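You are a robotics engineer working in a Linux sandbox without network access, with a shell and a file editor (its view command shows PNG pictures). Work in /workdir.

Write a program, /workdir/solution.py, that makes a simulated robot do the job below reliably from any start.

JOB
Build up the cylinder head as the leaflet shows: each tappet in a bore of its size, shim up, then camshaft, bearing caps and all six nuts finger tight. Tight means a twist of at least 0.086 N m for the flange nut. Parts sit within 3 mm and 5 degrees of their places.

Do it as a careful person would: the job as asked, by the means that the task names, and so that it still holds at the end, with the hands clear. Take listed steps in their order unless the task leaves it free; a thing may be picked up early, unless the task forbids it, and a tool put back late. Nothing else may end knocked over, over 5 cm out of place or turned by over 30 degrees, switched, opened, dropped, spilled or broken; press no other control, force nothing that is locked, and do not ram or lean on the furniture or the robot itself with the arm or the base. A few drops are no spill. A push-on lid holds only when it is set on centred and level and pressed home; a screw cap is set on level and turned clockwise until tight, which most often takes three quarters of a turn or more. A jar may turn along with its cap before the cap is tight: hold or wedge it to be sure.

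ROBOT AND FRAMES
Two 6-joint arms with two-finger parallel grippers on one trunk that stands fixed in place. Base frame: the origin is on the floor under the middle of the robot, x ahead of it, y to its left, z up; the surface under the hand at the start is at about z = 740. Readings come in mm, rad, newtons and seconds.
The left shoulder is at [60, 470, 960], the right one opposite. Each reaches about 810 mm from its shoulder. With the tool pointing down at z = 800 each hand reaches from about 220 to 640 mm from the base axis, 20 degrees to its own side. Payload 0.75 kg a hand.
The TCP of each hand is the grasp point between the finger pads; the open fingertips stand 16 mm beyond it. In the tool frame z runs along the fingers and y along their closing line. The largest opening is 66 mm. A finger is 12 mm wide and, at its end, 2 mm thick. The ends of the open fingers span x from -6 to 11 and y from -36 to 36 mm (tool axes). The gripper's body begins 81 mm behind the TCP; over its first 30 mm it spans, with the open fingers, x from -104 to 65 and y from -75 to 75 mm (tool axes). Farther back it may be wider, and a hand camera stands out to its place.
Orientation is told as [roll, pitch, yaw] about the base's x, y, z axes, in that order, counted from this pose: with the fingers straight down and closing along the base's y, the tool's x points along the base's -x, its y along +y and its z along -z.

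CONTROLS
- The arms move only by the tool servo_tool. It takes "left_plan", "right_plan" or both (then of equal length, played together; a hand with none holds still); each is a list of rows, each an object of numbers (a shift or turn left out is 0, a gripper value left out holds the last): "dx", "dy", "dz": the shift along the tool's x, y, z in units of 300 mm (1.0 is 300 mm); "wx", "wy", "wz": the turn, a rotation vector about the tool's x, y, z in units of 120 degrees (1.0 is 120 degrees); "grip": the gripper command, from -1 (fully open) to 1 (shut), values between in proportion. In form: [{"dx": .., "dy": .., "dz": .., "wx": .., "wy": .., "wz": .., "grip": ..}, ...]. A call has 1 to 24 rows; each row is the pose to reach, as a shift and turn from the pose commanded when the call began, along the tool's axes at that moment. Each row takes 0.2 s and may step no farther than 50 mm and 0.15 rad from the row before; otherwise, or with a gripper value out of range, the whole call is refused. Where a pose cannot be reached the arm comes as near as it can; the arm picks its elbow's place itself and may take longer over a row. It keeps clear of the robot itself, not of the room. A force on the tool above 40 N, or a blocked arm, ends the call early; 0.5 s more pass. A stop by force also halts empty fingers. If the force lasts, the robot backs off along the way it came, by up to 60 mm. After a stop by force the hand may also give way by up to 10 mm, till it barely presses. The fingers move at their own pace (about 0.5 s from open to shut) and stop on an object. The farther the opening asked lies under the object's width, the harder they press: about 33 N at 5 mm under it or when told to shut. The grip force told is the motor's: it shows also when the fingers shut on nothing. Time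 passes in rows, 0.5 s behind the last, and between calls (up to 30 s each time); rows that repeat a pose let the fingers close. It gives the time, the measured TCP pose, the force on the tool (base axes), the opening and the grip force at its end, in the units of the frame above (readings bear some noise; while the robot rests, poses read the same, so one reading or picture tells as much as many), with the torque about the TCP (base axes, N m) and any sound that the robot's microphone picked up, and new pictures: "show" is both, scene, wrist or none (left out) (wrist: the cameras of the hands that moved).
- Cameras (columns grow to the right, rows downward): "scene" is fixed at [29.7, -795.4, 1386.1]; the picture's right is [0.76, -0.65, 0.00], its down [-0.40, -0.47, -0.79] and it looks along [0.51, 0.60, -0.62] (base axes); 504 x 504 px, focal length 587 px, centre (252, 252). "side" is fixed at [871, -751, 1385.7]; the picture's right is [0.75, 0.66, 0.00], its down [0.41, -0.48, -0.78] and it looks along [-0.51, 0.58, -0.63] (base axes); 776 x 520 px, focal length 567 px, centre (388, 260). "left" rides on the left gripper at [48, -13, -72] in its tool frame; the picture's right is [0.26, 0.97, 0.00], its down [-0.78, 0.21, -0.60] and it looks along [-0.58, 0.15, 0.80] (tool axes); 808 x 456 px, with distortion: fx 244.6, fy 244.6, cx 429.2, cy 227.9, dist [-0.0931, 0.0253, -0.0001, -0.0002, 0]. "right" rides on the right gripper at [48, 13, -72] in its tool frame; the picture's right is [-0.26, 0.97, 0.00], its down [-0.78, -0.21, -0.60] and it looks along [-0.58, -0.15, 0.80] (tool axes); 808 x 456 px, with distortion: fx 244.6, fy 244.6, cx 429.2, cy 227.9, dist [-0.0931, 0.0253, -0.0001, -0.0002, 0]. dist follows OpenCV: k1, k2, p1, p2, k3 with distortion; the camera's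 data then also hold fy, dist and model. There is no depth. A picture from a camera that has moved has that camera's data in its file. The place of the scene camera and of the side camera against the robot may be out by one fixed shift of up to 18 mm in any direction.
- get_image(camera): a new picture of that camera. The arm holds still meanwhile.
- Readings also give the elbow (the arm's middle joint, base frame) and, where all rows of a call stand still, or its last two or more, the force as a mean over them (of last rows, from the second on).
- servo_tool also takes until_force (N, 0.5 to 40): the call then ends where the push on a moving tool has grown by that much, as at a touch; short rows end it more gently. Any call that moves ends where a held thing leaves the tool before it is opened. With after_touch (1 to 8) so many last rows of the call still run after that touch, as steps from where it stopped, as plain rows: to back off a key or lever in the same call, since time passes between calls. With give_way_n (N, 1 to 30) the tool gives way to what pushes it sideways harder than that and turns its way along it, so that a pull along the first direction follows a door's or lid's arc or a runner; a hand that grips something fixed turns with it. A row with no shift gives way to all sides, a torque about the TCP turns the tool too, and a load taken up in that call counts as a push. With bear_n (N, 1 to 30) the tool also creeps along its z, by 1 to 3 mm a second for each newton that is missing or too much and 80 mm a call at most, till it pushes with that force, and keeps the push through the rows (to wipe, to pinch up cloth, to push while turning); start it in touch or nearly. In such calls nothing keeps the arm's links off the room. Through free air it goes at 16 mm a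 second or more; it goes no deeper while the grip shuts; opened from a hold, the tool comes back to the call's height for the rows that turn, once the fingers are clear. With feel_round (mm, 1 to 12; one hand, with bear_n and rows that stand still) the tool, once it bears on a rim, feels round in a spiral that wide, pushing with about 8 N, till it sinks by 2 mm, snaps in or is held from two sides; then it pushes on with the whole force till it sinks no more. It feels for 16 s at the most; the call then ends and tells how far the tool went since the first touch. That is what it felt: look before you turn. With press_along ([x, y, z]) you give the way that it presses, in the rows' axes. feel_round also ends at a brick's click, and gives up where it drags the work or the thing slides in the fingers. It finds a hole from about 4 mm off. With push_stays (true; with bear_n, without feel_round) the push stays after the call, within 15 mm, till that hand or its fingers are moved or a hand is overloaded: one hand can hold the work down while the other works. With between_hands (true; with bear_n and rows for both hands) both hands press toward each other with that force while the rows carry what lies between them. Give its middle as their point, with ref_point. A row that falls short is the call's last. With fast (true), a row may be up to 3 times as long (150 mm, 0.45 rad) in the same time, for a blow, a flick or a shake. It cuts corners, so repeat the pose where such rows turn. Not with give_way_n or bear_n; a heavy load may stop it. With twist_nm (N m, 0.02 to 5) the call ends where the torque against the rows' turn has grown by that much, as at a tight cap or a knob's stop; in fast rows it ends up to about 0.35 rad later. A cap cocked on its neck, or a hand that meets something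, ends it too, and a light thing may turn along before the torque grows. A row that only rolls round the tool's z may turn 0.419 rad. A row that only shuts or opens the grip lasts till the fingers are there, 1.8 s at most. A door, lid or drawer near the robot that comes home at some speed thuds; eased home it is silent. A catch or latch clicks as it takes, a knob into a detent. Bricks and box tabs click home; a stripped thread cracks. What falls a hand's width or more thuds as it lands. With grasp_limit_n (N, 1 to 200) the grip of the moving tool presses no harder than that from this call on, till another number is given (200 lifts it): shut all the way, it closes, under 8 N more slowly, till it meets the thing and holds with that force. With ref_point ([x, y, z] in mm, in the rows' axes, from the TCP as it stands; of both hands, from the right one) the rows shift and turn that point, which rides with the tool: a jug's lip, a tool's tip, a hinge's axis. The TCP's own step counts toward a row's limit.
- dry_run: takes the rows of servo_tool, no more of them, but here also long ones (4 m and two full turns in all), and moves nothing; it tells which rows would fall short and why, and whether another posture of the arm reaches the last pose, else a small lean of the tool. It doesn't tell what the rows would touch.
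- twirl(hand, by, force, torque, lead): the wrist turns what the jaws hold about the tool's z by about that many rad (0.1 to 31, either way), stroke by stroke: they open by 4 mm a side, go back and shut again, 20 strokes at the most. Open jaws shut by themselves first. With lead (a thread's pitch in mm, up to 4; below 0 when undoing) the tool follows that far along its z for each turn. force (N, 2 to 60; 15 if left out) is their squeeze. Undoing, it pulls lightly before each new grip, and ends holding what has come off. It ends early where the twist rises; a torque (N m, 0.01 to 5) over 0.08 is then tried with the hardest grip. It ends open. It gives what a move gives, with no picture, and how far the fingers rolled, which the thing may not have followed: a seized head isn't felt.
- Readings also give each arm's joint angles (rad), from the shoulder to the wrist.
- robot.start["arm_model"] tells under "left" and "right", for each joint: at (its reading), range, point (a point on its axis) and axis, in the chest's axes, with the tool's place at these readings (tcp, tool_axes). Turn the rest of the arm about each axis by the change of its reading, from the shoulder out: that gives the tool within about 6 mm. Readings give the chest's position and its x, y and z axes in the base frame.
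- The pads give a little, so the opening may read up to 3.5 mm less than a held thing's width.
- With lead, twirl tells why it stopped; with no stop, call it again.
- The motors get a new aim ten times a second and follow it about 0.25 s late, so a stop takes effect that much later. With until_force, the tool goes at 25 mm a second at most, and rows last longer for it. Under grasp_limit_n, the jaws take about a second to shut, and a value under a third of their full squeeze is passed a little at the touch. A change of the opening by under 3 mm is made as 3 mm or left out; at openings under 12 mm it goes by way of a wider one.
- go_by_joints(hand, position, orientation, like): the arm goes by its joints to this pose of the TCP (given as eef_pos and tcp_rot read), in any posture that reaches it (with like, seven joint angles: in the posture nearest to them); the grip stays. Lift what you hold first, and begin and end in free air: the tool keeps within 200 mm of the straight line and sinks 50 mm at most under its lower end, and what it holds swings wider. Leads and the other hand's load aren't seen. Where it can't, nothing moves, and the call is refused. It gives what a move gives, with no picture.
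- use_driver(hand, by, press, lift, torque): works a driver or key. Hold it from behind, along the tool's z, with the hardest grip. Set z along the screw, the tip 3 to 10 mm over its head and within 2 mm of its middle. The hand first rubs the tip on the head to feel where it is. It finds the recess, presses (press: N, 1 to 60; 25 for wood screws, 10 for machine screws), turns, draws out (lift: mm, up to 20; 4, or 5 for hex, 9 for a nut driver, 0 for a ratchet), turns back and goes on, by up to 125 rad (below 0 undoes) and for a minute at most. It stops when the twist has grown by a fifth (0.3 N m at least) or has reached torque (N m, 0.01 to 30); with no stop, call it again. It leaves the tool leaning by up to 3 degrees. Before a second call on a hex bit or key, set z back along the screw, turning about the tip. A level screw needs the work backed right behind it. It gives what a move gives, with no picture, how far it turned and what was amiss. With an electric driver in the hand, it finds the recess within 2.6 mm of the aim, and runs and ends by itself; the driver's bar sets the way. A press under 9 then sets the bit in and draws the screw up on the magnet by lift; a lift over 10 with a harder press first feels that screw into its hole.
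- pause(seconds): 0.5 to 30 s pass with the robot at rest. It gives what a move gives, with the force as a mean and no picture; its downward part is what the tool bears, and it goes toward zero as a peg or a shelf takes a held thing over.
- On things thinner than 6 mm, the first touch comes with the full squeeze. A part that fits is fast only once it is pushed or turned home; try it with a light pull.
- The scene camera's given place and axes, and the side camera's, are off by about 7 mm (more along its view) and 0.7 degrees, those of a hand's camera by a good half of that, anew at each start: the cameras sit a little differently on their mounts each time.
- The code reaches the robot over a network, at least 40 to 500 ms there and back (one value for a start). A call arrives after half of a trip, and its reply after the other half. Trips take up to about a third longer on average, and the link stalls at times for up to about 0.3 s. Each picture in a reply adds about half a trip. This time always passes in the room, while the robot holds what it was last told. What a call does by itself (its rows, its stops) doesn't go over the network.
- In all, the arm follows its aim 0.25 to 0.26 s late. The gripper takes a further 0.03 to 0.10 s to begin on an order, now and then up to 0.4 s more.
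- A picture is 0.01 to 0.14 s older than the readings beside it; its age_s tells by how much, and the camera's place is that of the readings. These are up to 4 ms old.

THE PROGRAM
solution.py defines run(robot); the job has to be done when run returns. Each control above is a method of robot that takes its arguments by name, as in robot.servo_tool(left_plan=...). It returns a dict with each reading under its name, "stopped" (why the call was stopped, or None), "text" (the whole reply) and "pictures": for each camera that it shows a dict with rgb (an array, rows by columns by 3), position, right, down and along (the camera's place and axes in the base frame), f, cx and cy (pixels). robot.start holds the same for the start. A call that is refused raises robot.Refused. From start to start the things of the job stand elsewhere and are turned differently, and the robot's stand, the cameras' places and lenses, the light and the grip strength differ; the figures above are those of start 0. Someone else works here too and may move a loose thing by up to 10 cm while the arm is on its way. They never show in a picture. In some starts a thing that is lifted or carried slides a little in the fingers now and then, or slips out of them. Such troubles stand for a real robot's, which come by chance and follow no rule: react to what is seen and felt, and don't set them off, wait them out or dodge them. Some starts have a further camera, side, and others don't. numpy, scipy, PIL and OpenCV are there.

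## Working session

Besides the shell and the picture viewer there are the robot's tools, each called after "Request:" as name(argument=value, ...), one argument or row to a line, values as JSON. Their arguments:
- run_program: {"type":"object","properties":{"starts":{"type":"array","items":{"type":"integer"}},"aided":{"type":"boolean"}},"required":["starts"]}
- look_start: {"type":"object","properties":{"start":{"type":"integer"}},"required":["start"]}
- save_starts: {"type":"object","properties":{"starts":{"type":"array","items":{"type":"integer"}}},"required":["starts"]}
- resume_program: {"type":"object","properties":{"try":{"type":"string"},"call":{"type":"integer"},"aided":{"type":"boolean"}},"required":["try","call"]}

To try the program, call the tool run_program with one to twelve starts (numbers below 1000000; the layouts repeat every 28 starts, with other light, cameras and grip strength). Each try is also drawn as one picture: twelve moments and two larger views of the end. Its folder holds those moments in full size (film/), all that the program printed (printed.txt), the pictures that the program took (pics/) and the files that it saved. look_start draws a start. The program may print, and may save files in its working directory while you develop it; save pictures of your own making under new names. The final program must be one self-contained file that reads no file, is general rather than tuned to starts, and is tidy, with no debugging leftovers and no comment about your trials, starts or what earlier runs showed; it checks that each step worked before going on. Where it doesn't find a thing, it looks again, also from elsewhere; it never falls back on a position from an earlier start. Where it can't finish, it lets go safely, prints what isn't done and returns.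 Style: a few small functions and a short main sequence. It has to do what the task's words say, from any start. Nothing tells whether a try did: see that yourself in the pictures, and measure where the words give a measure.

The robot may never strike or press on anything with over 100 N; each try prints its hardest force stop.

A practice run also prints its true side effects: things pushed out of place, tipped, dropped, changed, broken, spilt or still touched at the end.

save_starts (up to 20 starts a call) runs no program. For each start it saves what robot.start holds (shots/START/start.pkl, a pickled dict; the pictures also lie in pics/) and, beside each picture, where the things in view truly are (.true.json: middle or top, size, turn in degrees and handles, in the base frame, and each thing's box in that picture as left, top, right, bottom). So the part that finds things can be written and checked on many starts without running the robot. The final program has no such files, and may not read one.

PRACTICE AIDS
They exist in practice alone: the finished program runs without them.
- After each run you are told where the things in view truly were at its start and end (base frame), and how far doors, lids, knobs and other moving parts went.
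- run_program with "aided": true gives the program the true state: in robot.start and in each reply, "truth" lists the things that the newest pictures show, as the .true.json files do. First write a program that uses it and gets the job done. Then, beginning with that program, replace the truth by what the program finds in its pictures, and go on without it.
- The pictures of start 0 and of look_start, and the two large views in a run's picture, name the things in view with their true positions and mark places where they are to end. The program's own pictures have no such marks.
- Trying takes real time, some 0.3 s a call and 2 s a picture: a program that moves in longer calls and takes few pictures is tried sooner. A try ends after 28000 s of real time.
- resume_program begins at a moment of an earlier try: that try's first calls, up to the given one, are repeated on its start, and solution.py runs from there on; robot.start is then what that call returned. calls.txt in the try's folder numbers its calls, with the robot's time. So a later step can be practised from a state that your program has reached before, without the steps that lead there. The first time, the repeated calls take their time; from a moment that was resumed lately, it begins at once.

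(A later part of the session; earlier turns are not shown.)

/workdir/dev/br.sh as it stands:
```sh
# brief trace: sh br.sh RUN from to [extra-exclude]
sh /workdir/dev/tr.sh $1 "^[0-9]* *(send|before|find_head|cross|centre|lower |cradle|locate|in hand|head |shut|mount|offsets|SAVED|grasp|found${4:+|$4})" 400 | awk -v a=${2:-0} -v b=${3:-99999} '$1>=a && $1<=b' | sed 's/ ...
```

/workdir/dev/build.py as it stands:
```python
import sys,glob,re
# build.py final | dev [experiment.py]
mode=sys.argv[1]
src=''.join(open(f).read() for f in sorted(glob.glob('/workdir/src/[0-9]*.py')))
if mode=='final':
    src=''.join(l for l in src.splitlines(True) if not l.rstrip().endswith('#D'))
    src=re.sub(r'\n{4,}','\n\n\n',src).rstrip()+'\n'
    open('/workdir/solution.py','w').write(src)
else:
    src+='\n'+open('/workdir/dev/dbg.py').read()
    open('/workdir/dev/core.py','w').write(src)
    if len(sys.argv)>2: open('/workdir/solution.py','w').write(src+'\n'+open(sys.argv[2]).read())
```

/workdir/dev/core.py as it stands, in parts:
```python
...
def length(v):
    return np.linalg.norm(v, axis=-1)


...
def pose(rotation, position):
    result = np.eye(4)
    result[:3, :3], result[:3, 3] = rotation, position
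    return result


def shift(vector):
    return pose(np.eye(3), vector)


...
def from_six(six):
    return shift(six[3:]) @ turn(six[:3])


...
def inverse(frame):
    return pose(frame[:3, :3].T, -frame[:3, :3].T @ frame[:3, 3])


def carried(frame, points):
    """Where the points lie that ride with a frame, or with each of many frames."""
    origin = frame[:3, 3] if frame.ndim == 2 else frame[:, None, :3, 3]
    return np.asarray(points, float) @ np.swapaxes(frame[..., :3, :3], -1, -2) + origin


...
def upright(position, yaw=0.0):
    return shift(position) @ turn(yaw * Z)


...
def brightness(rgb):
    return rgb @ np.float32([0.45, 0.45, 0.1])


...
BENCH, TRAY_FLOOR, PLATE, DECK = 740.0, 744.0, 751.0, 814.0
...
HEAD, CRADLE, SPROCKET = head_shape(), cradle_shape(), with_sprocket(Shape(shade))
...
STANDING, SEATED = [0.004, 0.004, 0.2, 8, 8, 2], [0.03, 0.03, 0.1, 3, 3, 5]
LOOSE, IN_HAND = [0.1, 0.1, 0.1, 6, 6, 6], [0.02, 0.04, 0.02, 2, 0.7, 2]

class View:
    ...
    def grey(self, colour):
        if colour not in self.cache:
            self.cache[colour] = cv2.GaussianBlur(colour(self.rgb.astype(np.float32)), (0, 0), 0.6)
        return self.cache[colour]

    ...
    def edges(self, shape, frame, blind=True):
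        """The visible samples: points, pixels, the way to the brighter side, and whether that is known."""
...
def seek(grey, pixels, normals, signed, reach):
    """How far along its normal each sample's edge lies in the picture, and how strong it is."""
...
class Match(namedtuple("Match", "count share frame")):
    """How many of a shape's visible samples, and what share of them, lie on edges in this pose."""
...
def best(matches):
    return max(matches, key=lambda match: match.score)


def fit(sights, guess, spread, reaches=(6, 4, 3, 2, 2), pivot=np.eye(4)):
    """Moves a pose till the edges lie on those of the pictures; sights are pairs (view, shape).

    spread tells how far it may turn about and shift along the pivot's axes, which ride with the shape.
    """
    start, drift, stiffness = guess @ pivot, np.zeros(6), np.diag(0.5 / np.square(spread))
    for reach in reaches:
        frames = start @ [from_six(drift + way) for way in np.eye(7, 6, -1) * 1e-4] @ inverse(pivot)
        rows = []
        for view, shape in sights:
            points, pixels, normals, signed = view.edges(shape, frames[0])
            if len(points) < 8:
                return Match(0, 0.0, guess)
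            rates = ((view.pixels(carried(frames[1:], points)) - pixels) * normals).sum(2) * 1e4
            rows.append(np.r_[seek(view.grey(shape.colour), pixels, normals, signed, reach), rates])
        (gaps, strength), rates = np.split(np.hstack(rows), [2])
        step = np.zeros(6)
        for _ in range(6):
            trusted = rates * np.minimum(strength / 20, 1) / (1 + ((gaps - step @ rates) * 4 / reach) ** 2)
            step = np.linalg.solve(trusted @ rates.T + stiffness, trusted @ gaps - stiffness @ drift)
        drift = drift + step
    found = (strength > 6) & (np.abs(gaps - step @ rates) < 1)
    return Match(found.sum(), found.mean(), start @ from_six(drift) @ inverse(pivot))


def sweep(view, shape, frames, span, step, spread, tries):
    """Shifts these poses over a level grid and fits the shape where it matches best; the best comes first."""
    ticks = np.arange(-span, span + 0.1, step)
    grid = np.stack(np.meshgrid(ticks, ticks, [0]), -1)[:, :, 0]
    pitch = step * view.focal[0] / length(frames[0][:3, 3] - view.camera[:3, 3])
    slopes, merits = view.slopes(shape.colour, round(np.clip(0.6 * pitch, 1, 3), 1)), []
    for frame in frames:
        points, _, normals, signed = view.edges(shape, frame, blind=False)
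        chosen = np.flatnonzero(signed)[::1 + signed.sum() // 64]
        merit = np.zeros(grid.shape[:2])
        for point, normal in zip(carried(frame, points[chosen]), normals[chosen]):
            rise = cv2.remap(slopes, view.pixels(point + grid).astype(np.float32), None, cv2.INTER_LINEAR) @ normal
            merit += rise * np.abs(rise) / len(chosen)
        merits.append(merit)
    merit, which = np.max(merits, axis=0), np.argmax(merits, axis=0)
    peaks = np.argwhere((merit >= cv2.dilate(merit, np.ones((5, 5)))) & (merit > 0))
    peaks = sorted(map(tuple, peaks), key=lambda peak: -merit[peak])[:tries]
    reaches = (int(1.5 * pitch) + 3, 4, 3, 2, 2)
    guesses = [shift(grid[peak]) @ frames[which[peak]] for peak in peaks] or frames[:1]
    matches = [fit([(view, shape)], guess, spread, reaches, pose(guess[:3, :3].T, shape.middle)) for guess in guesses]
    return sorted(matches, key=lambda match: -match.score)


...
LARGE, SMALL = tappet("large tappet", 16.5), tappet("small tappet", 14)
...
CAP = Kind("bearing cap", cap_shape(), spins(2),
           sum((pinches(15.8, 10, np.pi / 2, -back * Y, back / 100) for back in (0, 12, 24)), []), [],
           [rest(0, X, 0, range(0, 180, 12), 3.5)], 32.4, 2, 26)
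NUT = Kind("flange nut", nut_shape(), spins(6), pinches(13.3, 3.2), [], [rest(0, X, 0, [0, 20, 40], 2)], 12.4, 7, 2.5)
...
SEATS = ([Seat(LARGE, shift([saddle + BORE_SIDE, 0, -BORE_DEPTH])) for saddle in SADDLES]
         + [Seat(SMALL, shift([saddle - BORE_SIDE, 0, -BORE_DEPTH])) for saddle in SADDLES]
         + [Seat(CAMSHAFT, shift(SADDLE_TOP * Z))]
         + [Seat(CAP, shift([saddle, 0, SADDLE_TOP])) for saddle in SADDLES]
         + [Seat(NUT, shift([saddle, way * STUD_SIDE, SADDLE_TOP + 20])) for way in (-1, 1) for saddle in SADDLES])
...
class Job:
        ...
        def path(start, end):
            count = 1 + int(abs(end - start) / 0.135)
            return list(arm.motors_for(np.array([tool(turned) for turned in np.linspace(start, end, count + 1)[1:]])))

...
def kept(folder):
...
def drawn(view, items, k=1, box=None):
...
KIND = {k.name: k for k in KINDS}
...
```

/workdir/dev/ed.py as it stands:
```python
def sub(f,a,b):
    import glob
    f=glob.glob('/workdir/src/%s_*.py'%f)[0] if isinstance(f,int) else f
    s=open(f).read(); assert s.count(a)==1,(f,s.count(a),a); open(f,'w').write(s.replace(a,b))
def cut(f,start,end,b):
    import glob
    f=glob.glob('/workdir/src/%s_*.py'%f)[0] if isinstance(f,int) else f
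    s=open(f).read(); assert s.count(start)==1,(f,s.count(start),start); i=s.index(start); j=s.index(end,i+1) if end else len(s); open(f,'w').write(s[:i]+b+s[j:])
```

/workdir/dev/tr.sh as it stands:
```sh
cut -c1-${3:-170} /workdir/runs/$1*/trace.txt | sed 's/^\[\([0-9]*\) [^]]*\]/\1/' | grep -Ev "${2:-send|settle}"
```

View /workdir/runs/023_start24/film.png

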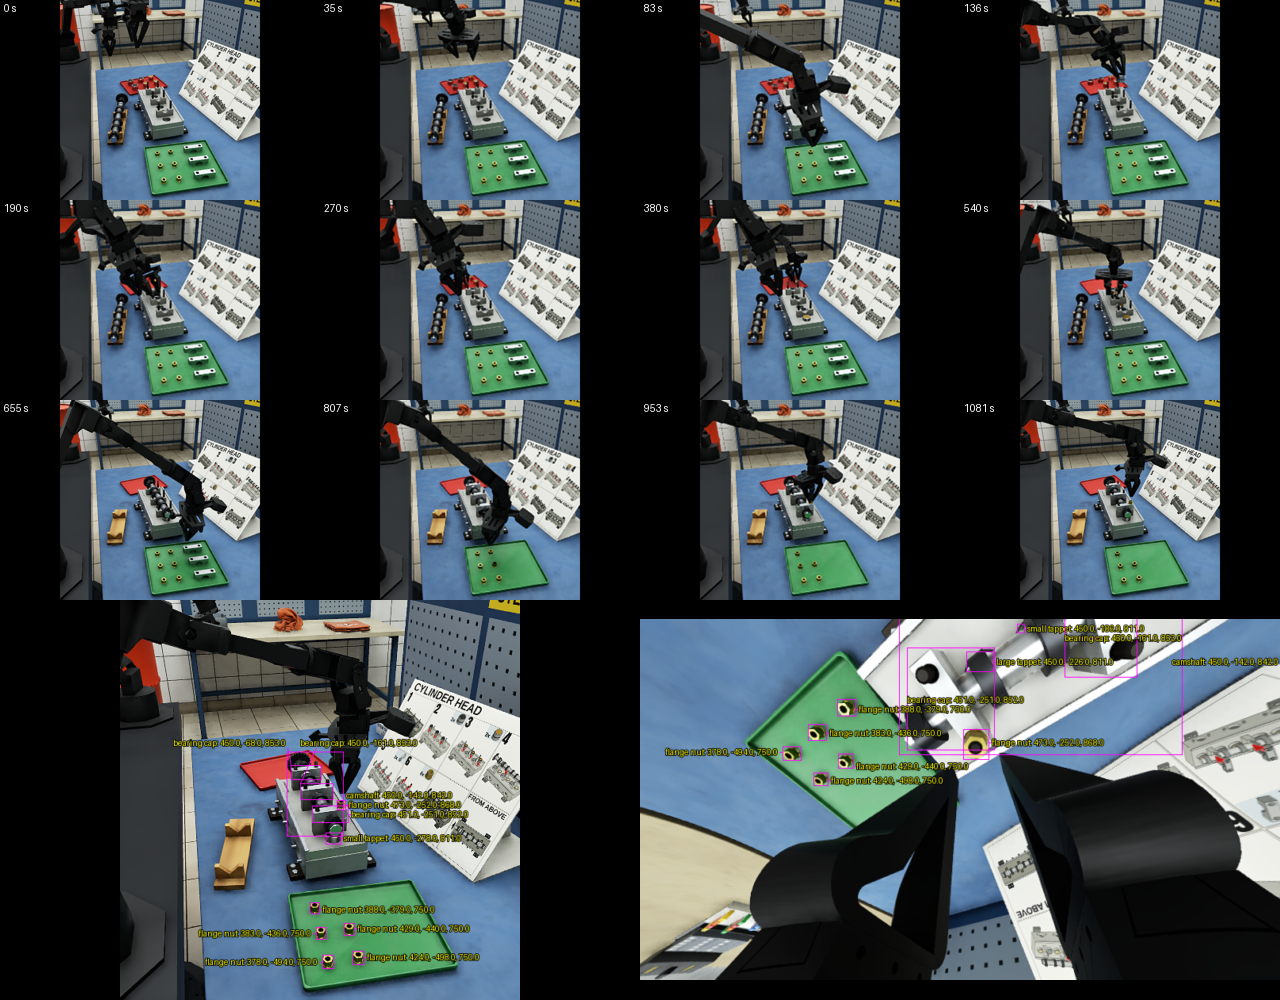

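```bash
cd /workdir && sh dev/br.sh 023_start24 | head -120; cat runs/023_start24/printed.txt | tail -20
```

```text
49 PLAN large tappet [403.9 134.6 740.7] right 1.87 tilt 40
53 LOST large tappet [403.9 134.6 740.7] T[384, 159, 757] 0
53 TROUBLE the large tappet is not where it was
57 PLAN large tappet [387.1 160.5 741.9] right 2.09 tilt 45
70 STOP seat [452.8 -225.2 804.4] lean 0.0 hand 45.0
84 lowered [-0.3 0.5 -0.2 0.1 0.1 0]
87 inspect (46, 0.96) [-0.3 -0.2 -0 -1.3 -0.6 -0.7] T[450, -226, 811] 0
87 PLAN large tappet [389.5 203.7 741.7] left 1.85 tilt 40
104 STOP seat [453 -133.2 804.4] lean 0.0 hand 40.0
119 lowered [0.6 -1.8 -0.2 -0.2 -0.3 0.3]
122 inspect (68, 0.91) [0.3 0.1 0.1 -0.6 0.1 -0.2] T[450, -134, 811] 0
122 PLAN large tappet [451 216.2 740.8] left 1.23 tilt 20
139 STOP seat [453.2 -41.2 804.4] lean 0.0 hand 20.0
154 lowered [0.2 -1.4 0.3 -0.9 -0.3 0.6]
157 inspect (70, 0.97) [-0.6 0.3 -159.1 0.1 0.1 0.2] T[450, -42, 811] 0
157 PLAN small tappet [465 147.2 740.3] left 2.3 tilt -15
173 STOP relay [420.2 -33.3 811.7] lean 0.0 hand 15.0
186 lowered [1 0.5 -0.4 -0.5 1.2 1.2]
188 PLAN small tappet [419.2 -34.7 812.3] right 1.09 tilt -5
205 STOP seat [452.7 -277.4 804.4] lean 0.0 hand 5.0
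220 lowered [0.5 -0.8 0.5 -0.6 -0.2 0.5]
223 inspect (65, 0.9) [1.1 -0.1 164.5 -0.5 -0.2 -0.7] T[450, -278, 811] 0
223 PLAN small tappet [526.7 159.5 739.8] left 2.32 tilt 20
239 STOP relay [420.2 -33.3 811.7] lean 0.0 hand 20.0
252 lowered [-0.2 -0.7 -0.2 1.4 0.2 0.9]
254 PLAN small tappet [421.3 -34.9 812.5] right 1.09 tilt -5
269 STOP seat [452.9 -185.4 804.4] lean 0.0 hand 5.0
283 lowered [-0.2 -0.4 -0.1 -0.7 0.5 0.6]
286 inspect (68, 0.94) [0.3 -0.4 173.9 -0.7 0.3 -0.9] T[450, -186, 811] 0
286 PLAN small tappet [511.7 227.5 740] left 2.32 tilt 20
302 STOP relay [420.2 -33.3 811.7] lean 0.0 hand 20.0
315 lowered [0.2 -0.4 -0 1 -0.1 0.7]
317 PLAN small tappet [420.8 -34.8 812.3] right 1.12 tilt 15
332 STOP seat [453.1 -93.4 804.4] lean 0.0 hand 15.0
348 lowered [0.5 -0.9 0.8 0.1 -0.3 -0.2]
351 inspect (69, 0.96) [0 -0.6 0 0.1 -0.2 -0] T[450, -94, 811] 0
351 PLAN camshaft [283.4 -172.6 778.8] right 1.46 tilt 0
369 TROUBLE the camshaft has slid in the fingers
370 PLAN camshaft [281.8 -168.3 813.7] right 1.46 tilt 0
370 STOP seat [452.9 -159.3 842.1] lean 0.0 hand 10.84
410 lowered [0.1 0.1 -0 -0.3 -0.2 1]
413 inspect (141, 0.61) [3.7 0.2 -0 -0.4 0 0.5] T[450, -142, 842] 7
413 PLAN bearing cap [516.1 -388.4 743.9] right 1.24 tilt 0
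430 !! stopped the held thing left the tool
430 TROUBLE the held thing left the tool
431 LOST bearing cap [517.6 -388.8 780.4] T[511, -389, 754] 0
436 PLAN bearing cap [513.8 -388.2 743.4] right 1.24 tilt 0
452 STOP seat [452.7 -251.3 842.6] lean 0.0 hand 0.0
470 lowered [0.8 0.7 -0.1 -0.7 0.7 -0.2]
473 inspect (49, 0.84) [0.1 0.6 -0.2 -0.8 0.7 0] T[451, -251, 853] 0
473 PLAN bearing cap [511 -445.5 743.7] right 1.25 tilt 0
491 STOP seat [452.9 -159.3 842.6] lean 0.0 hand 0.0
512 lowered [0.6 -0.1 0.6 0.6 -0.8 -1]
515 inspect (62, 0.9) [0.3 -0.1 0.4 0.7 -0.3 0.5] T[450, -161, 853] 0
515 PLAN bearing cap [505.4 -503 744.1] right 1.31 tilt 0
534 STOP seat [453.1 -67.3 842.6] lean 0.0 hand 0.0
550 lowered [0.4 -0.1 0.2 0.1 -0.1 -0.7]
553 inspect (64, 0.93) [-0.5 -0 -0.1 0.1 -0.4 1.7] T[450, -68, 853] 0
553 PLAN flange nut [439.5 -379.3 741.2] right 1.04 tilt -5
570 STOP seat [475.7 -251.4 867.6] lean 0.0 hand 5.0
590 lowered [-0.8 1.4 -0.5 -0.7 -0.2 1.4]
593 inspect (60, 1.0) [-0.2 1.5 -2.3 -0.1 -0.1 7.4] T[473, -252, 876] 0
593 strokes cost 0.0
593 TIGHTEN right 0 0.0 32.39 7.37
633 fine 30 [12.2, 12.2, 12.2, 12.2]
637 fine 31 [12.2, 12.2, 12.2, 12.2]
641 fine 32 [12.2, 12.2, 12.2, 12.2]
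645 fine 33 [12.2, 12.2, 12.2, 12.2]
649 fine 34 [12.2, 12.2, 12.2, 12.2]
653 fine 35 [12.2, 12.2, 12.2, 12.2]
655 fine 36 [12.2, 13]
658 inspect (30, 1.0) [0 0.1 -17.4 -0.6 0.1 -0.8] T[473, -252, 868] 0
658 height -0.83
```

```bash
cd /workdir && python3 dev/build.py dev && cat > dev/w1.py <<'E'
import sys; sys.path.insert(0,'/workdir/dev')
from core import *
import glob,collections
cols={'lin':lambda r:r.min(2),'log':lambda r:60*np.log(r.min(2)+20),'mix':lambda r:0.5*r.min(2)+35*np.log(r.min(2)+20),'sqrt':lambda r:20*np.sqrt(r.min(2)+5)}
res=collections.defaultdict(list)
for run in sys.argv[1:]:
    vs=[v for v in kept('/workdir/runs/'+run) if v.info['tag']=='survey'][:7]
    for v in vs:
        d=v.info;centre=d['more']['centre']
        v.blinds=v.blinds[:2]
        for K in (LARGE,SMALL,CAP):
            T=np.array([t['centre'] for t in d['truth'] if t['name']==K.name]).reshape(-1,3)
            inr=[t for t in T if np.abs(t[:2]-centre).max()<140 and t[2]<770]
            if not inr and K is CAP: continue
            for n,c in cols.items():
                K.shape.colour=c
                ly=K.rests[0];frames=[upright([*centre,BENCH+1],y)@ly.frame for y in ly.yaws]
                ms=[m for m in sweep(v,K.shape,frames,150,ly.step,STANDING,12) if -18<m.frame[2,3]-741<14]
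                for t in inr:
                    near=[m for m in ms if length(m.frame[:2,3]-t[:2])<9]
                    m=best(near) if near else Match(0,0,np.eye(4))
                    res[K.name,n,'true'].append((round(m.share,2),int(m.count),round(m.frame[2,3]-741) if near else 0))
                for m in ms:
                    if not len(T) or length(T[:,:2]-m.frame[:2,3]).min()>12:
                        if m.count>25: res[K.name,n,'false'].append((round(m.share,2),int(m.count)))
for k in sorted(res):
    r=res[k]
    if k[2]=='true': print(k,len(r),'shares',sorted(float(x[0]) for x in r)[:14],'counts',sorted(x[1] for x in r)[:8],'z',np.round([np.mean([x[2] for x in r if x[1]]),np.std([x[2] for x in r if x[1]])],1))
    else: print(k,[(float(a),b) for a,b in sorted(r)[::-1][:8]])
E
time python3 dev/w1.py 023_start0 023_start7 023_start16 023_start24 022_start0 022_start7
```

```text
Traceback (most recent call last):
  File "/workdir/dev/w1.py", line 13, in <module>
    inr=[t for t in T if np.abs(t[:2]-centre).max()<140 and t[2]<770]
                                ~~~~~^~~~~~~
ValueError: operands could not be broadcast together with shapes (2,) (3,) 

real	0m37.968s
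user	0m37.007s
sys	0m1.084s
```

```bash
cd /workdir && sed -i "s/centre=d\['more'\]\['centre'\]/centre=d['more']['centre'][:2]/" dev/w1.py && time python3 dev/w1.py 023_start0 023_start7 023_start16 023_start24 022_start0 022_start7
```

```text
('bearing cap', 'lin', 'false') [(0.66, 38), (0.61, 54), (0.61, 54), (0.6, 53), (0.58, 51), (0.57, 50), (0.56, 39), (0.56, 38)]
('bearing cap', 'lin', 'true') 26 shares [0.0, 0.0, 0.99, 1.0, 1.0, 1.0, 1.0, 1.0, 1.0, 1.0, 1.0, 1.0, 1.0, 1.0] counts [0, 0, 40, 71, 82, 82, 85, 87] z [1.  0.9]
('bearing cap', 'log', 'false') [(0.57, 50), (0.57, 50), (0.55, 48), (0.52, 46), (0.52, 46), (0.51, 45), (0.49, 43), (0.48, 42)]
('bearing cap', 'log', 'true') 26 shares [0.0, 0.0, 0.66, 0.67, 0.69, 0.7, 0.7, 0.72, 0.75, 0.75, 0.76, 0.77, 0.77, 0.78] counts [0, 0, 32, 55, 58, 61, 62, 62] z [2.  0.9]
('bearing cap', 'mix', 'false') [(0.6, 53), (0.6, 53), (0.58, 51), (0.55, 48), (0.55, 48), (0.53, 47), (0.52, 46), (0.51, 45)]
('bearing cap', 'mix', 'true') 26 shares [0.0, 0.0, 0.81, 0.83, 0.88, 0.94, 0.95, 0.95, 0.99, 1.0, 1.0, 1.0, 1.0, 1.0] counts [0, 0, 40, 71, 71, 73, 77, 77] z [1.4 0.9]
('bearing cap', 'sqrt', 'false') [(0.6, 53), (0.6, 53), (0.59, 52), (0.58, 51), (0.57, 50), (0.55, 48), (0.55, 48), (0.52, 46)]
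('bearing cap', 'sqrt', 'true') 26 shares [0.0, 0.0, 0.74, 0.76, 0.77, 0.8, 0.8, 0.86, 0.88, 0.89, 0.91, 0.91, 0.92, 0.94] counts [0, 0, 35, 63, 65, 67, 70, 70] z [2. 1.]
('large tappet', 'lin', 'false') [(0.72, 34), (0.61, 35), (0.48, 36), (0.45, 43), (0.45, 42), (0.43, 32), (0.35, 32), (0.35, 31)]
('large tappet', 'lin', 'true') 47 shares [0.0, 0.0, 0.0, 0.0, 0.0, 0.0, 0.0, 0.0, 0.0, 0.0, 0.0, 0.43, 0.45, 0.51] counts [0, 0, 0, 0, 0, 0, 0, 0] z [0.5 1.2]
('large tappet', 'log', 'false') [(0.48, 46), (0.45, 43), (0.45, 42), (0.43, 41), (0.43, 33), (0.4, 36), (0.39, 37), (0.38, 36)]
('large tappet', 'log', 'true') 47 shares [0.0, 0.0, 0.0, 0.0, 0.0, 0.0, 0.0, 0.0, 0.0, 0.0, 0.0, 0.0, 0.44, 0.45] counts [0, 0, 0, 0, 0, 0, 0, 0] z [0.9 1.2]
('large tappet', 'mix', 'false') [(0.64, 36), (0.47, 35), (0.45, 42), (0.43, 41), (0.4, 36), (0.4, 29), (0.39, 37), (0.36, 33)]
('large tappet', 'mix', 'true') 47 shares [0.0, 0.0, 0.0, 0.0, 0.0, 0.0, 0.0, 0.0, 0.0, 0.0, 0.0, 0.46, 0.47, 0.51] counts [0, 0, 0, 0, 0, 0, 0, 0] z [0.5 1.3]
('large tappet', 'sqrt', 'false') [(0.5, 36), (0.45, 43), (0.45, 43), (0.45, 35), (0.44, 41), (0.42, 40), (0.4, 36), (0.4, 29)]
('large tappet', 'sqrt', 'true') 47 shares [0.0, 0.0, 0.0, 0.0, 0.0, 0.0, 0.0, 0.0, 0.0, 0.0, 0.0, 0.0, 0.45, 0.52] counts [0, 0, 0, 0, 0, 0, 0, 0] z [0.5 1.3]
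('small tappet', 'lin', 'false') [(0.49, 47), (0.44, 41), (0.42, 38), (0.4, 38), (0.4, 38), (0.4, 37), (0.39, 37), (0.39, 35)]
('small tappet', 'lin', 'true') 49 shares [0.0, 0.0, 0.0, 0.0, 0.0, 0.44, 0.44, 0.46, 0.47, 0.49, 0.49, 0.52, 0.79, 0.84] counts [0, 0, 0, 0, 0, 41, 42, 43] z [0.  0.8]
('small tappet', 'log', 'false') [(0.51, 49), (0.46, 33), (0.45, 42), (0.43, 41), (0.43, 40), (0.42, 38), (0.4, 38), (0.4, 35)]
('small tappet', 'log', 'true') 49 shares [0.0, 0.0, 0.0, 0.0, 0.0, 0.0, 0.0, 0.19, 0.3, 0.39, 0.42, 0.43, 0.45, 0.46] counts [0, 0, 0, 0, 0, 0, 0, 17] z [0.5 1.2]
('small tappet', 'mix', 'false') [(0.51, 49), (0.48, 45), (0.48, 45), (0.44, 42), (0.44, 40), (0.42, 38), (0.42, 37), (0.41, 39)]
('small tappet', 'mix', 'true') 49 shares [0.0, 0.0, 0.0, 0.0, 0.0, 0.46, 0.47, 0.48, 0.48, 0.48, 0.49, 0.51, 0.52, 0.57] counts [0, 0, 0, 0, 0, 37, 42, 44] z [0.2 0.9]
('small tappet', 'sqrt', 'false') [(0.52, 50), (0.47, 44), (0.46, 41), (0.44, 42), (0.43, 40), (0.43, 36), (0.42, 39), (0.41, 36)]
('small tappet', 'sqrt', 'true') 49 shares [0.0, 0.0, 0.0, 0.0, 0.0, 0.47, 0.49, 0.5, 0.5, 0.51, 0.51, 0.51, 0.52, 0.52] counts [0, 0, 0, 0, 0, 38, 42, 42] z [0.1 0.9]
real	0m56.943s
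user	0m55.784s
sys	0m1.323s
```

```bash
cd /workdir && cat > dev/w2.py <<'E'
import sys; sys.path.insert(0,'/workdir/dev')
from core import *
import glob,collections
cols={'lin':lambda r:r.min(2),'log':lambda r:60*np.log(r.min(2)+20),'mix':lambda r:0.5*r.min(2)+35*np.log(r.min(2)+20)}
ims=[]
for run in sys.argv[1:]:
    vs=[v for v in kept('/workdir/runs/'+run) if v.info['tag']=='survey'][:2]
    for v in vs:
        d=v.info;centre=d['more']['centre'][:2]
        v.blinds=v.blinds[:2]
        print(run,d['call'],centre)
        items=[]
        for K in (LARGE,SMALL):
            T=np.array([t['centre'] for t in d['truth'] if t['name']==K.name]).reshape(-1,3)
            out=collections.defaultdict(list)
            for n,c in cols.items():
                K.shape.colour=c
                ly=K.rests[0];frames=[upright([*centre,BENCH+1],y)@ly.frame for y in ly.yaws]
                ms=[m for m in sweep(v,K.shape,frames,150,ly.step,STANDING,12) if -18<m.frame[2,3]-741<14]
                for i,t in enumerate(T):
                    near=[m for m in ms if length(m.frame[:2,3]-t[:2])<9]
                    m=best(near) if near else Match(0,0,np.eye(4))
                    out[i].append('%s %.2f/%d'%(n,m.share,m.count))
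                    if n=='lin' and near: items.append((K.shape,m.frame))
            for i,t in enumerate(T): print('  ',K.name,t,out[i])
        ims.append(drawn(v,items))
cv2.imwrite('tmp/z.png',np.vstack([np.hstack(ims[i:i+2]) for i in range(0,len(ims)-1,2)]))
E
time python3 dev/w2.py 023_start0 023_start7 022_start0
```

```text
023_start0 38 [434.11 171.84]
   large tappet [434. 218. 757.] ['lin 0.86/72', 'log 0.49/41', 'mix 0.76/64']
   large tappet [396. 133. 757.] ['lin 0.67/59', 'log 0.49/43', 'mix 0.66/58']
   large tappet [375. 200. 757.] ['lin 1.00/72', 'log 0.67/48', 'mix 0.93/67']
   small tappet [455. 152. 757.] ['lin 0.49/45', 'log 0.46/42', 'mix 0.48/44']
   small tappet [493. 237. 757.] ['lin 0.52/48', 'log 0.50/46', 'mix 0.49/45']
   small tappet [514. 170. 757.] ['lin 0.44/41', 'log 0.48/45', 'mix 0.47/44']
023_start0 40 [324.11 171.84]
   large tappet [434. 218. 757.] ['lin 0.51/42', 'log 0.49/40', 'mix 0.51/42']
   large tappet [396. 133. 757.] ['lin 0.45/42', 'log 0.45/42', 'mix 0.47/44']
   large tappet [375. 200. 757.] ['lin 0.51/46', 'log 0.44/40', 'mix 0.52/47']
   small tappet [455. 152. 757.] ['lin 0.44/42', 'log 0.42/40', 'mix 0.46/44']
   small tappet [493. 237. 757.] ['lin 0.00/0', 'log 0.00/0', 'mix 0.00/0']
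   small tappet [514. 170. 757.] ['lin 0.00/0', 'log 0.00/0', 'mix 0.00/0']
023_start7 38 [442.02 367.72]
   large tappet [388. 378. 757.] ['lin 1.00/72', 'log 1.00/72', 'mix 1.00/72']
   large tappet [340. 298. 757.] ['lin 1.00/49', 'log 0.00/0', 'mix 1.00/49']
   large tappet [327. 367. 757.] ['lin 0.00/0', 'log 0.00/0', 'mix 0.00/0']
   small tappet [401. 309. 757.] ['lin 0.98/88', 'log 0.51/46', 'mix 0.98/88']
   small tappet [449. 389. 757.] ['lin 0.96/86', 'log 0.98/88', 'mix 0.99/89']
   small tappet [462. 320. 757.] ['lin 0.97/75', 'log 0.97/75', 'mix 0.97/75']
023_start7 40 [332.02 367.72]
   large tappet [388. 378. 757.] ['lin 0.95/89', 'log 0.95/89', 'mix 0.99/93']
   large tappet [340. 298. 757.] ['lin 0.98/65', 'log 1.00/66', 'mix 0.98/65']
   large tappet [327. 367. 757.] ['lin 0.93/84', 'log 0.98/88', 'mix 0.99/89']
   small tappet [401. 309. 757.] ['lin 0.97/93', 'log 0.89/85', 'mix 0.96/92']
   small tappet [449. 389. 757.] ['lin 0.92/88', 'log 0.83/80', 'mix 0.91/87']
   small tappet [462. 320. 757.] ['lin 0.86/83', 'log 0.83/80', 'mix 0.88/84']
022_start0 38 [494.5  172.08]
   large tappet [434. 218. 757.] ['lin 0.00/0', 'log 0.00/0', 'mix 0.00/0']
   large tappet [396. 133. 757.] ['lin 0.00/0', 'log 0.00/0', 'mix 0.00/0']
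   large tappet [375. 200. 757.] ['lin 0.00/0', 'log 0.00/0', 'mix 0.00/0']
   small tappet [455. 152. 757.] ['lin 0.94/68', 'log 0.39/28', 'mix 0.85/61']
   small tappet [493. 237. 757.] ['lin 0.99/71', 'log 0.67/48', 'mix 0.83/60']
   small tappet [514. 170. 757.] ['lin 0.85/70', 'log 0.51/42', 'mix 0.60/49']
022_start0 40 [384.5  172.08]
   large tappet [434. 218. 757.] ['lin 0.77/66', 'log 0.52/45', 'mix 0.71/61']
   large tappet [396. 133. 757.] ['lin 0.78/67', 'log 0.53/46', 'mix 0.73/63']
   large tappet [375. 200. 757.] ['lin 1.00/72', 'log 0.76/55', 'mix 1.00/72']
   small tappet [455. 152. 757.] ['lin 0.49/45', 'log 0.47/43', 'mix 0.52/48']
   small tappet [493. 237. 757.] ['lin 0.47/43', 'log 0.43/40', 'mix 0.51/47']
   small tappet [514. 170. 757.] ['lin 0.46/43', 'log 0.47/44', 'mix 0.48/45']
real	0m10.476s
user	0m10.210s
sys	0m0.436s
```

View /workdir/tmp/z.png

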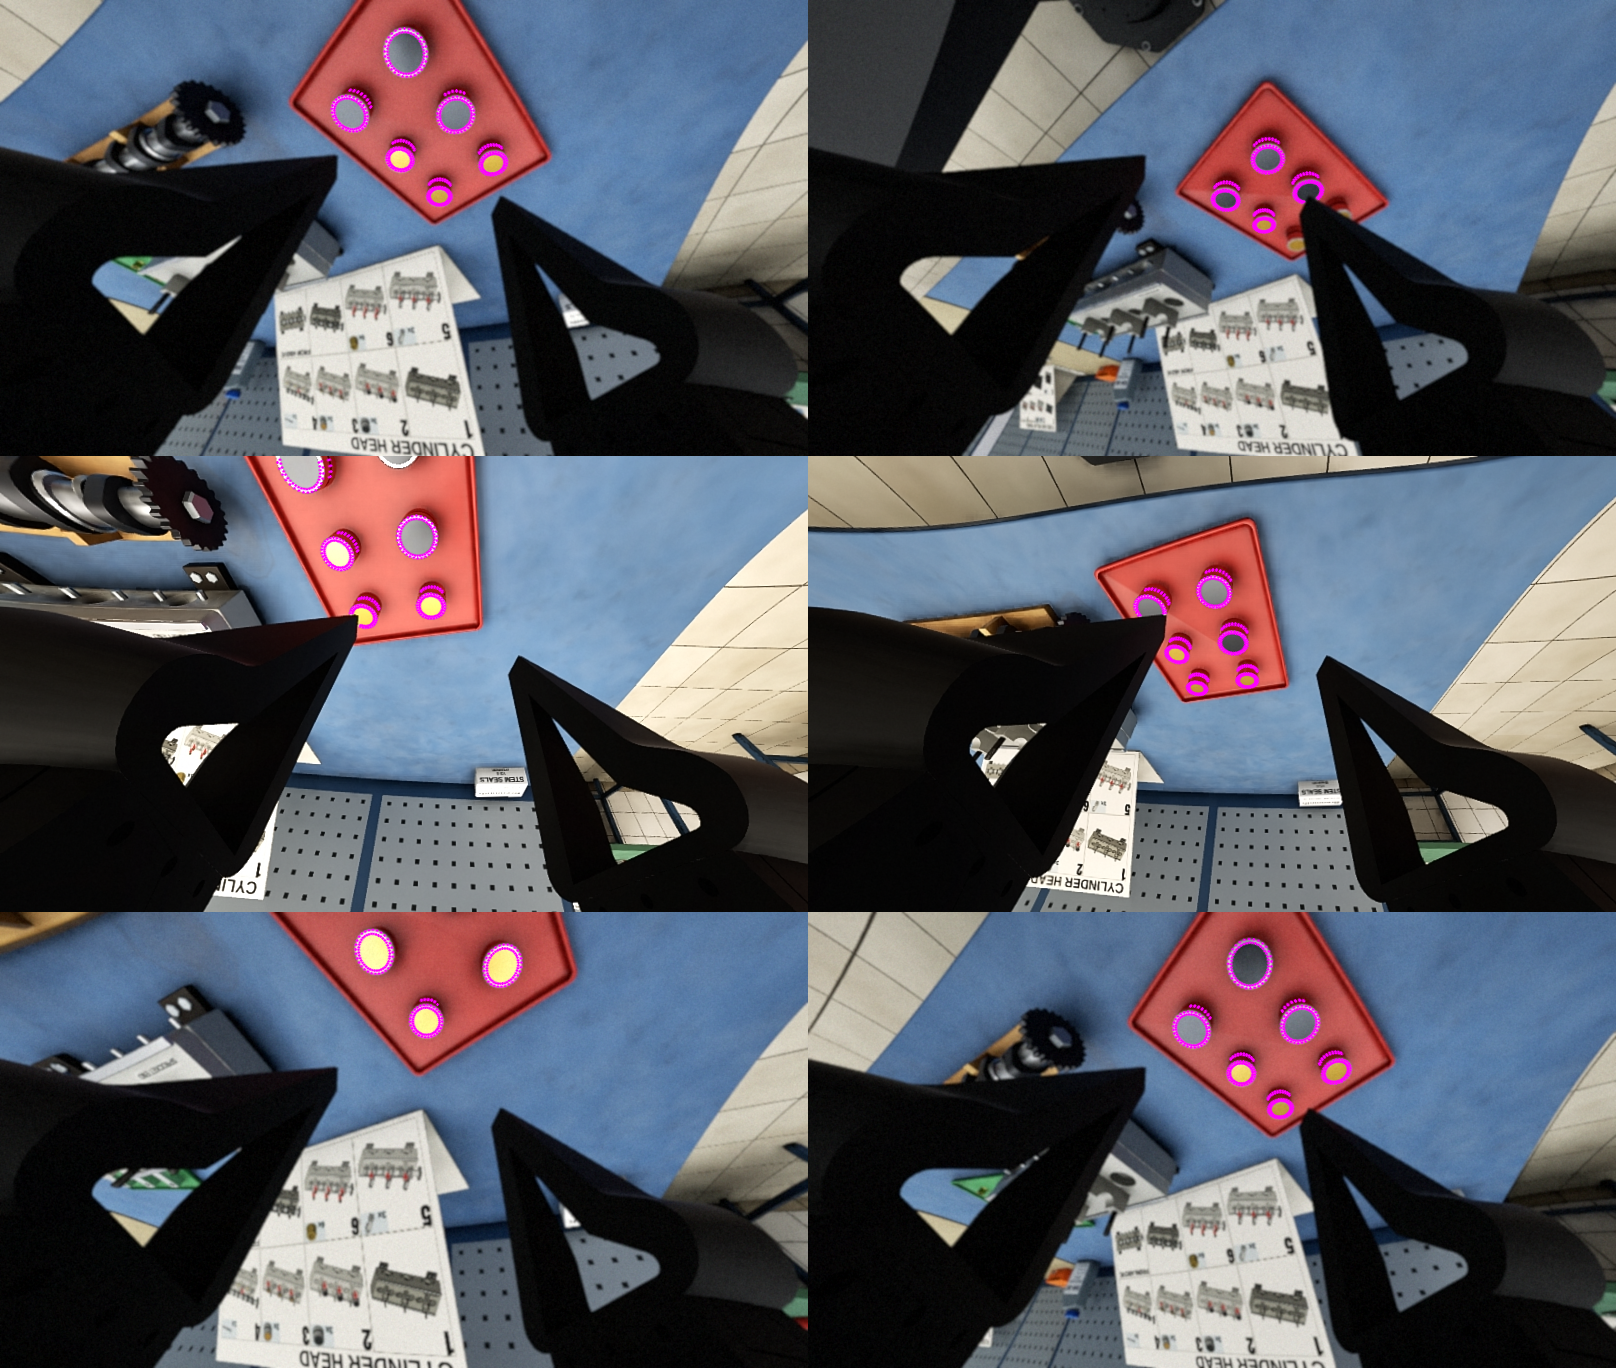

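```bash
cd /workdir && cat > dev/w3.py <<'E'
import sys; sys.path.insert(0,'/workdir/dev')
from core import *
lin=lambda r:r.min(2)
ims=[]
v=[v for v in kept('/workdir/runs/023_start0') if v.info['tag']=='survey'][0]
d=v.info;centre=d['more']['centre'][:2];v.blinds=v.blinds[:2]
for K in (LARGE,SMALL):
    K.shape.colour=lin
    ms=sweep(v,K.shape,[upright([*centre,741])],150,3,STANDING,12)
    for t in [t['centre'] for t in d['truth'] if t['name']==K.name]:
        m=best([m for m in ms if length(m.frame[:2,3]-t[:2])<9])
        pts,px,n,s=v.edges(K.shape,m.frame)
        g,st=seek(v.grey(lin),px,n,s,2)
        r=length(pts[:,:2]).round(1);
        print(K.name,m[:2],[(float(a),float(z),int((ok:=(r==a)&(pts[:,2].round()==z)).sum()),g[ok].mean().round(2),np.median(st[ok]).round(1)) for a,z in sorted(set(zip(r,pts[:,2].round())))])
        ims.append(drawn(v,[],8,(carried(m.frame,K.shape.middle),28)))
cv2.imwrite('tmp/z.png',np.vstack([np.hstack(ims[:3]),np.hstack(ims[3:])]))
E
python3 dev/w3.py | sed 's/np.float64//g; s/np.float32//g; s/np.int64//g'
```

```text
large tappet ((72), (0.8571428571428571)) [(13.9, 27.0, 42, (-0.51), (37.8)), (16.1, 27.0, 30, (-0.64), (47.7)), (16.5, 12.0, 6, (-1.75), (0.0)), (16.5, 15.0, 6, (-1.75), (0.0))]
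large tappet ((59), (0.6704545454545454)) [(13.9, 27.0, 42, (-0.56), (29.7)), (16.1, 27.0, 30, (-0.61), (47.0)), (16.5, 12.0, 8, (-1.88), (0.0)), (16.5, 15.0, 8, (-1.26), (0.0))]
large tappet ((72), (1.0)) [(13.9, 27.0, 42, (-0.34), (43.1)), (16.1, 27.0, 30, (-0.5), (50.5))]
small tappet ((45), (0.4891304347826087)) [(11.4, 27.0, 42, (-0.93), (24.7)), (13.6, 27.0, 30, (-0.6), (38.0)), (14.0, 12.0, 10, (-0.77), (0.0)), (14.0, 15.0, 10, (-0.88), (0.0))]
small tappet ((48), (0.5217391304347826)) [(11.4, 27.0, 42, (-0.76), (27.2)), (13.6, 27.0, 30, (-0.77), (26.1)), (14.0, 12.0, 10, (-0.74), (0.0)), (14.0, 15.0, 10, (-0.62), (4.9))]
small tappet ((41), (0.43617021276595747)) [(11.4, 27.0, 42, (-1.0), (24.5)), (13.6, 27.0, 30, (-0.8), (22.8)), (14.0, 12.0, 11, (-0.9), (0.0)), (14.0, 15.0, 11, (0.11), (4.1))]
```

View /workdir/tmp/z.png

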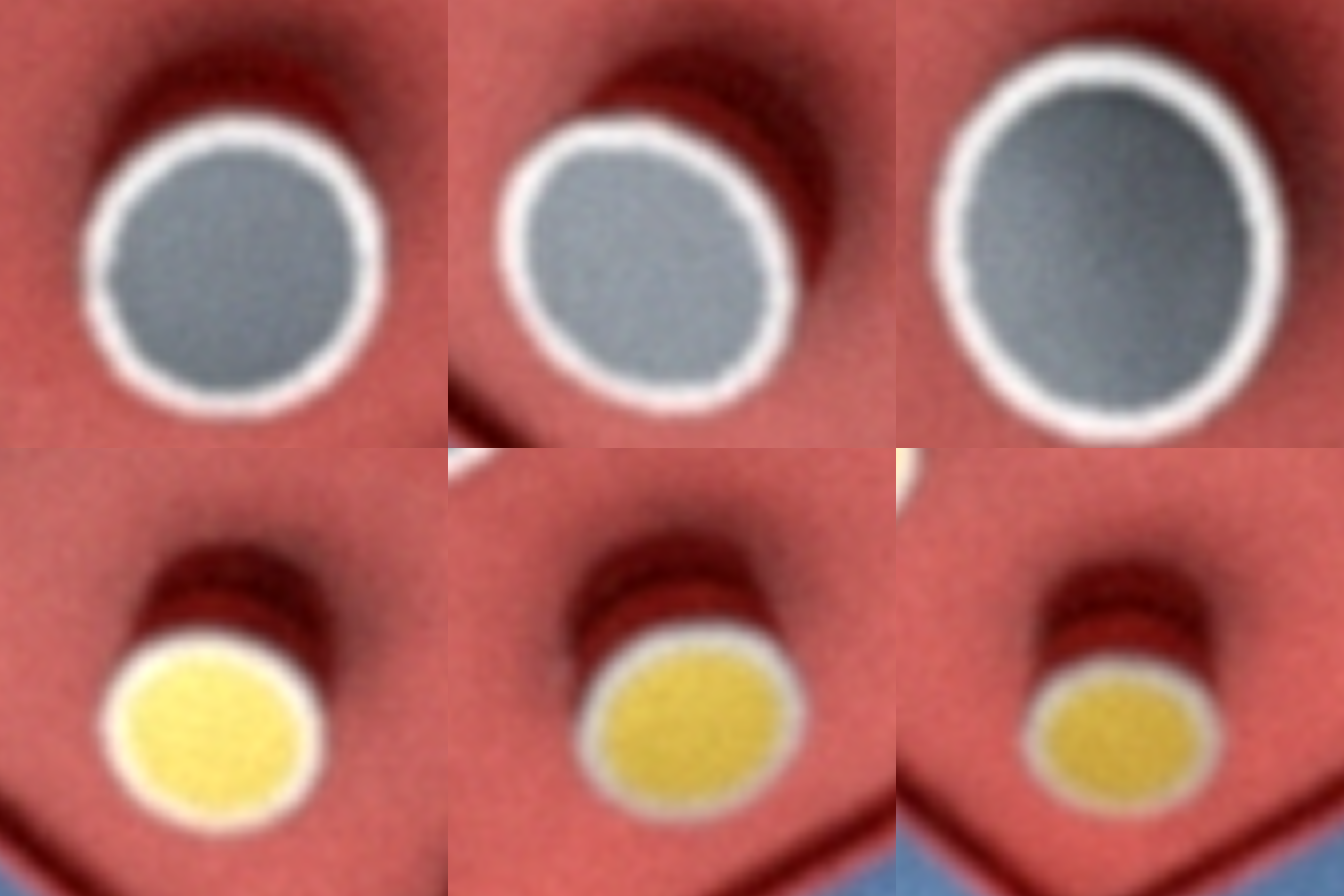

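```bash
cd /workdir/dev && python3 - <<'E'
from ed import *
cut(3,'def fit(','def sweep(','''def fit(sights, guess, spread, reaches=(6, 4, 3, 2, 2), pivot=np.eye(4)):
    """Moves a pose till the edges lie on those of the pictures; sights are pairs (view, shape).

    spread tells how far it may turn about and shift along the pivot's axes, which ride with the shape.
    A seventh unknown takes up how far blur lets all bright faces bleed into the dark.
    """
    start, drift, stiffness = guess @ pivot, np.zeros(7), np.diag(0.5 / np.square([*spread, BLEED]))
    for reach in reaches:
        frames = start @ [from_six(drift[:6] + way) for way in np.eye(7, 6, -1) * 1e-4] @ inverse(pivot)
        rows = []
        for view, shape in sights:
            points, pixels, normals, signed = view.edges(shape, frames[0])
            if len(points) < 8:
                return Match(0, 0.0, guess)
            rates = ((view.pixels(carried(frames[1:], points)) - pixels) * normals).sum(2) * 1e4
            rows.append(np.r_[seek(view.grey(shape.colour), pixels, normals, signed, reach), rates, [signed]])
        (gaps, strength), rates = np.split(np.hstack(rows), [2])
        step = np.zeros(7)
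        for _ in range(6):
            trusted = rates * np.minimum(strength / 20, 1) / (1 + ((gaps - step @ rates) * 4 / reach) ** 2)
            step = np.linalg.solve(trusted @ rates.T + stiffness, trusted @ gaps - stiffness @ drift)
        drift[:6] += step[:6]
    found = (strength > 6) & (np.abs(gaps - step @ rates) < 1)
    return Match(found.sum(), found.mean(), start @ from_six(drift[:6]) @ inverse(pivot))


''')
sub(3,"LOOSE, IN_HAND = [0.1","BLEED = 0.2\nLOOSE, IN_HAND = [0.1")
E
cd .. && python3 dev/build.py dev && cat > dev/w4.py <<'E'
import sys; sys.path.insert(0,'/workdir/dev')
import core
from core import *
import glob,collections
cols={'lin':lambda r:r.min(2),'log':lambda r:60*np.log(r.min(2)+20),'mix':lambda r:0.5*r.min(2)+35*np.log(r.min(2)+20)}
res=collections.defaultdict(list)
for run in sys.argv[1:]:
    for v in kept('/workdir/runs/'+run):
        d=v.info
        if d['tag']!='inspect' or d['kind']=='camshaft': continue
        K=KIND[d['kind']]
        for bl in (0.001,0.1,0.3):
            core.BLEED=bl
            head=d['head'];pivot=shift(carried(inverse(head),v.camera[:3,3]+100*v.camera[:3,2]))
            H=fit([(v,HEAD)],head,[0.01,0.01,0.01,2,2,2],pivot=pivot).frame
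            S=min([s for s in SEATS if s.kind is K],key=lambda s:length((H@s.frame)[:3,3]-d['frame'][:3,3]))
            for n,c in (cols.items() if K is not NUT else [('warm',warmth)]):
                K.shape.colour=c
                m=fit([(v,K.shape)],d['frame'],SEATED,pivot=pose(d['frame'][:3,:3].T,K.shape.middle))
                e=carried(inverse(H@S.frame),m.frame[:3,3])
                if abs(e[2])<4: res[K.name[-6:],n,bl].append([*e,m.share])
for k in sorted(res):
    r=np.array(res[k]);print(k,len(r),'mean',r.mean(0).round(2),'sd',r.std(0).round(2),'zrange',r[:,2].min().round(1),r[:,2].max().round(1),'minshare',r[:,3].min().round(2))
E
time python3 dev/w4.py 023_start0 023_start7 023_start16 023_start24 022_start0 022_start7 022_start16 022_start24 021_start24
```

```text
('ge nut', 'warm', 0.001) 2 mean [-0.18 -0.9  -1.02  0.98] sd [0.31 0.26 0.55 0.02] zrange -1.6 -0.5 minshare 0.97
('ge nut', 'warm', 0.1) 2 mean [-0.16 -0.97 -1.18  0.97] sd [0.32 0.33 0.43 0.03] zrange -1.6 -0.7 minshare 0.93
('ge nut', 'warm', 0.3) 2 mean [-0.15 -0.83 -1.29  0.98] sd [0.33 0.2  0.38 0.02] zrange -1.7 -0.9 minshare 0.97
('ng cap', 'lin', 0.001) 8 mean [ 0.07 -0.31 -0.33  0.94] sd [0.56 0.66 0.65 0.05] zrange -1.3 0.6 minshare 0.83
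('ng cap', 'lin', 0.1) 8 mean [ 0.08 -0.09  0.    0.94] sd [0.56 0.66 0.61 0.05] zrange -0.8 0.8 minshare 0.83
('ng cap', 'lin', 0.3) 8 mean [0.12 0.54 0.92 0.95] sd [0.52 0.53 0.57 0.05] zrange 0.2 2.1 minshare 0.83
('ng cap', 'log', 0.001) 8 mean [0.17 0.41 0.95 0.84] sd [0.49 0.62 0.76 0.06] zrange 0.0 2.0 minshare 0.71
('ng cap', 'log', 0.1) 8 mean [0.17 0.39 0.92 0.84] sd [0.49 0.57 0.72 0.07] zrange -0.0 2.0 minshare 0.71
('ng cap', 'log', 0.3) 8 mean [0.14 0.29 0.83 0.84] sd [0.49 0.5  0.74 0.07] zrange -0.4 2.1 minshare 0.71
('ng cap', 'mix', 0.001) 8 mean [ 0.1  -0.09  0.1   0.93] sd [0.54 0.63 0.64 0.05] zrange -0.8 0.9 minshare 0.82
('ng cap', 'mix', 0.1) 8 mean [0.11 0.02 0.28 0.93] sd [0.53 0.59 0.62 0.05] zrange -0.6 1.1 minshare 0.82
('ng cap', 'mix', 0.3) 8 mean [0.13 0.31 0.73 0.93] sd [0.52 0.5  0.62 0.05] zrange -0.2 2.0 minshare 0.82
('tappet', 'lin', 0.001) 36 mean [-0.23 -0.09 -0.36  0.96] sd [0.53 0.31 0.33 0.05] zrange -1.0 0.2 minshare 0.82
('tappet', 'lin', 0.1) 36 mean [-0.27 -0.09 -0.51  0.96] sd [0.54 0.31 0.33 0.04] zrange -1.1 0.2 minshare 0.86
('tappet', 'lin', 0.3) 36 mean [-0.28 -0.09 -0.65  0.96] sd [0.54 0.31 0.43 0.04] zrange -1.5 0.3 minshare 0.86
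('tappet', 'log', 0.001) 36 mean [-0.23 -0.01 -0.41  0.93] sd [0.52 0.29 0.46 0.06] zrange -1.2 0.4 minshare 0.76
('tappet', 'log', 0.1) 36 mean [-0.25 -0.01 -0.45  0.93] sd [0.54 0.3  0.47 0.06] zrange -1.4 0.4 minshare 0.78
('tappet', 'log', 0.3) 36 mean [-0.24 -0.02 -0.51  0.93] sd [0.55 0.29 0.5  0.06] zrange -1.7 0.3 minshare 0.78
('tappet', 'mix', 0.001) 36 mean [-0.23 -0.07 -0.4   0.95] sd [0.53 0.29 0.33 0.05] zrange -1.0 0.2 minshare 0.82
('tappet', 'mix', 0.1) 36 mean [-0.27 -0.07 -0.51  0.95] sd [0.54 0.29 0.36 0.04] zrange -1.2 0.2 minshare 0.85
('tappet', 'mix', 0.3) 36 mean [-0.27 -0.07 -0.61  0.96] sd [0.54 0.3  0.45 0.04] zrange -1.5 0.3 minshare 0.85
real	0m37.474s
user	0m35.526s
sys	0m2.022s
```

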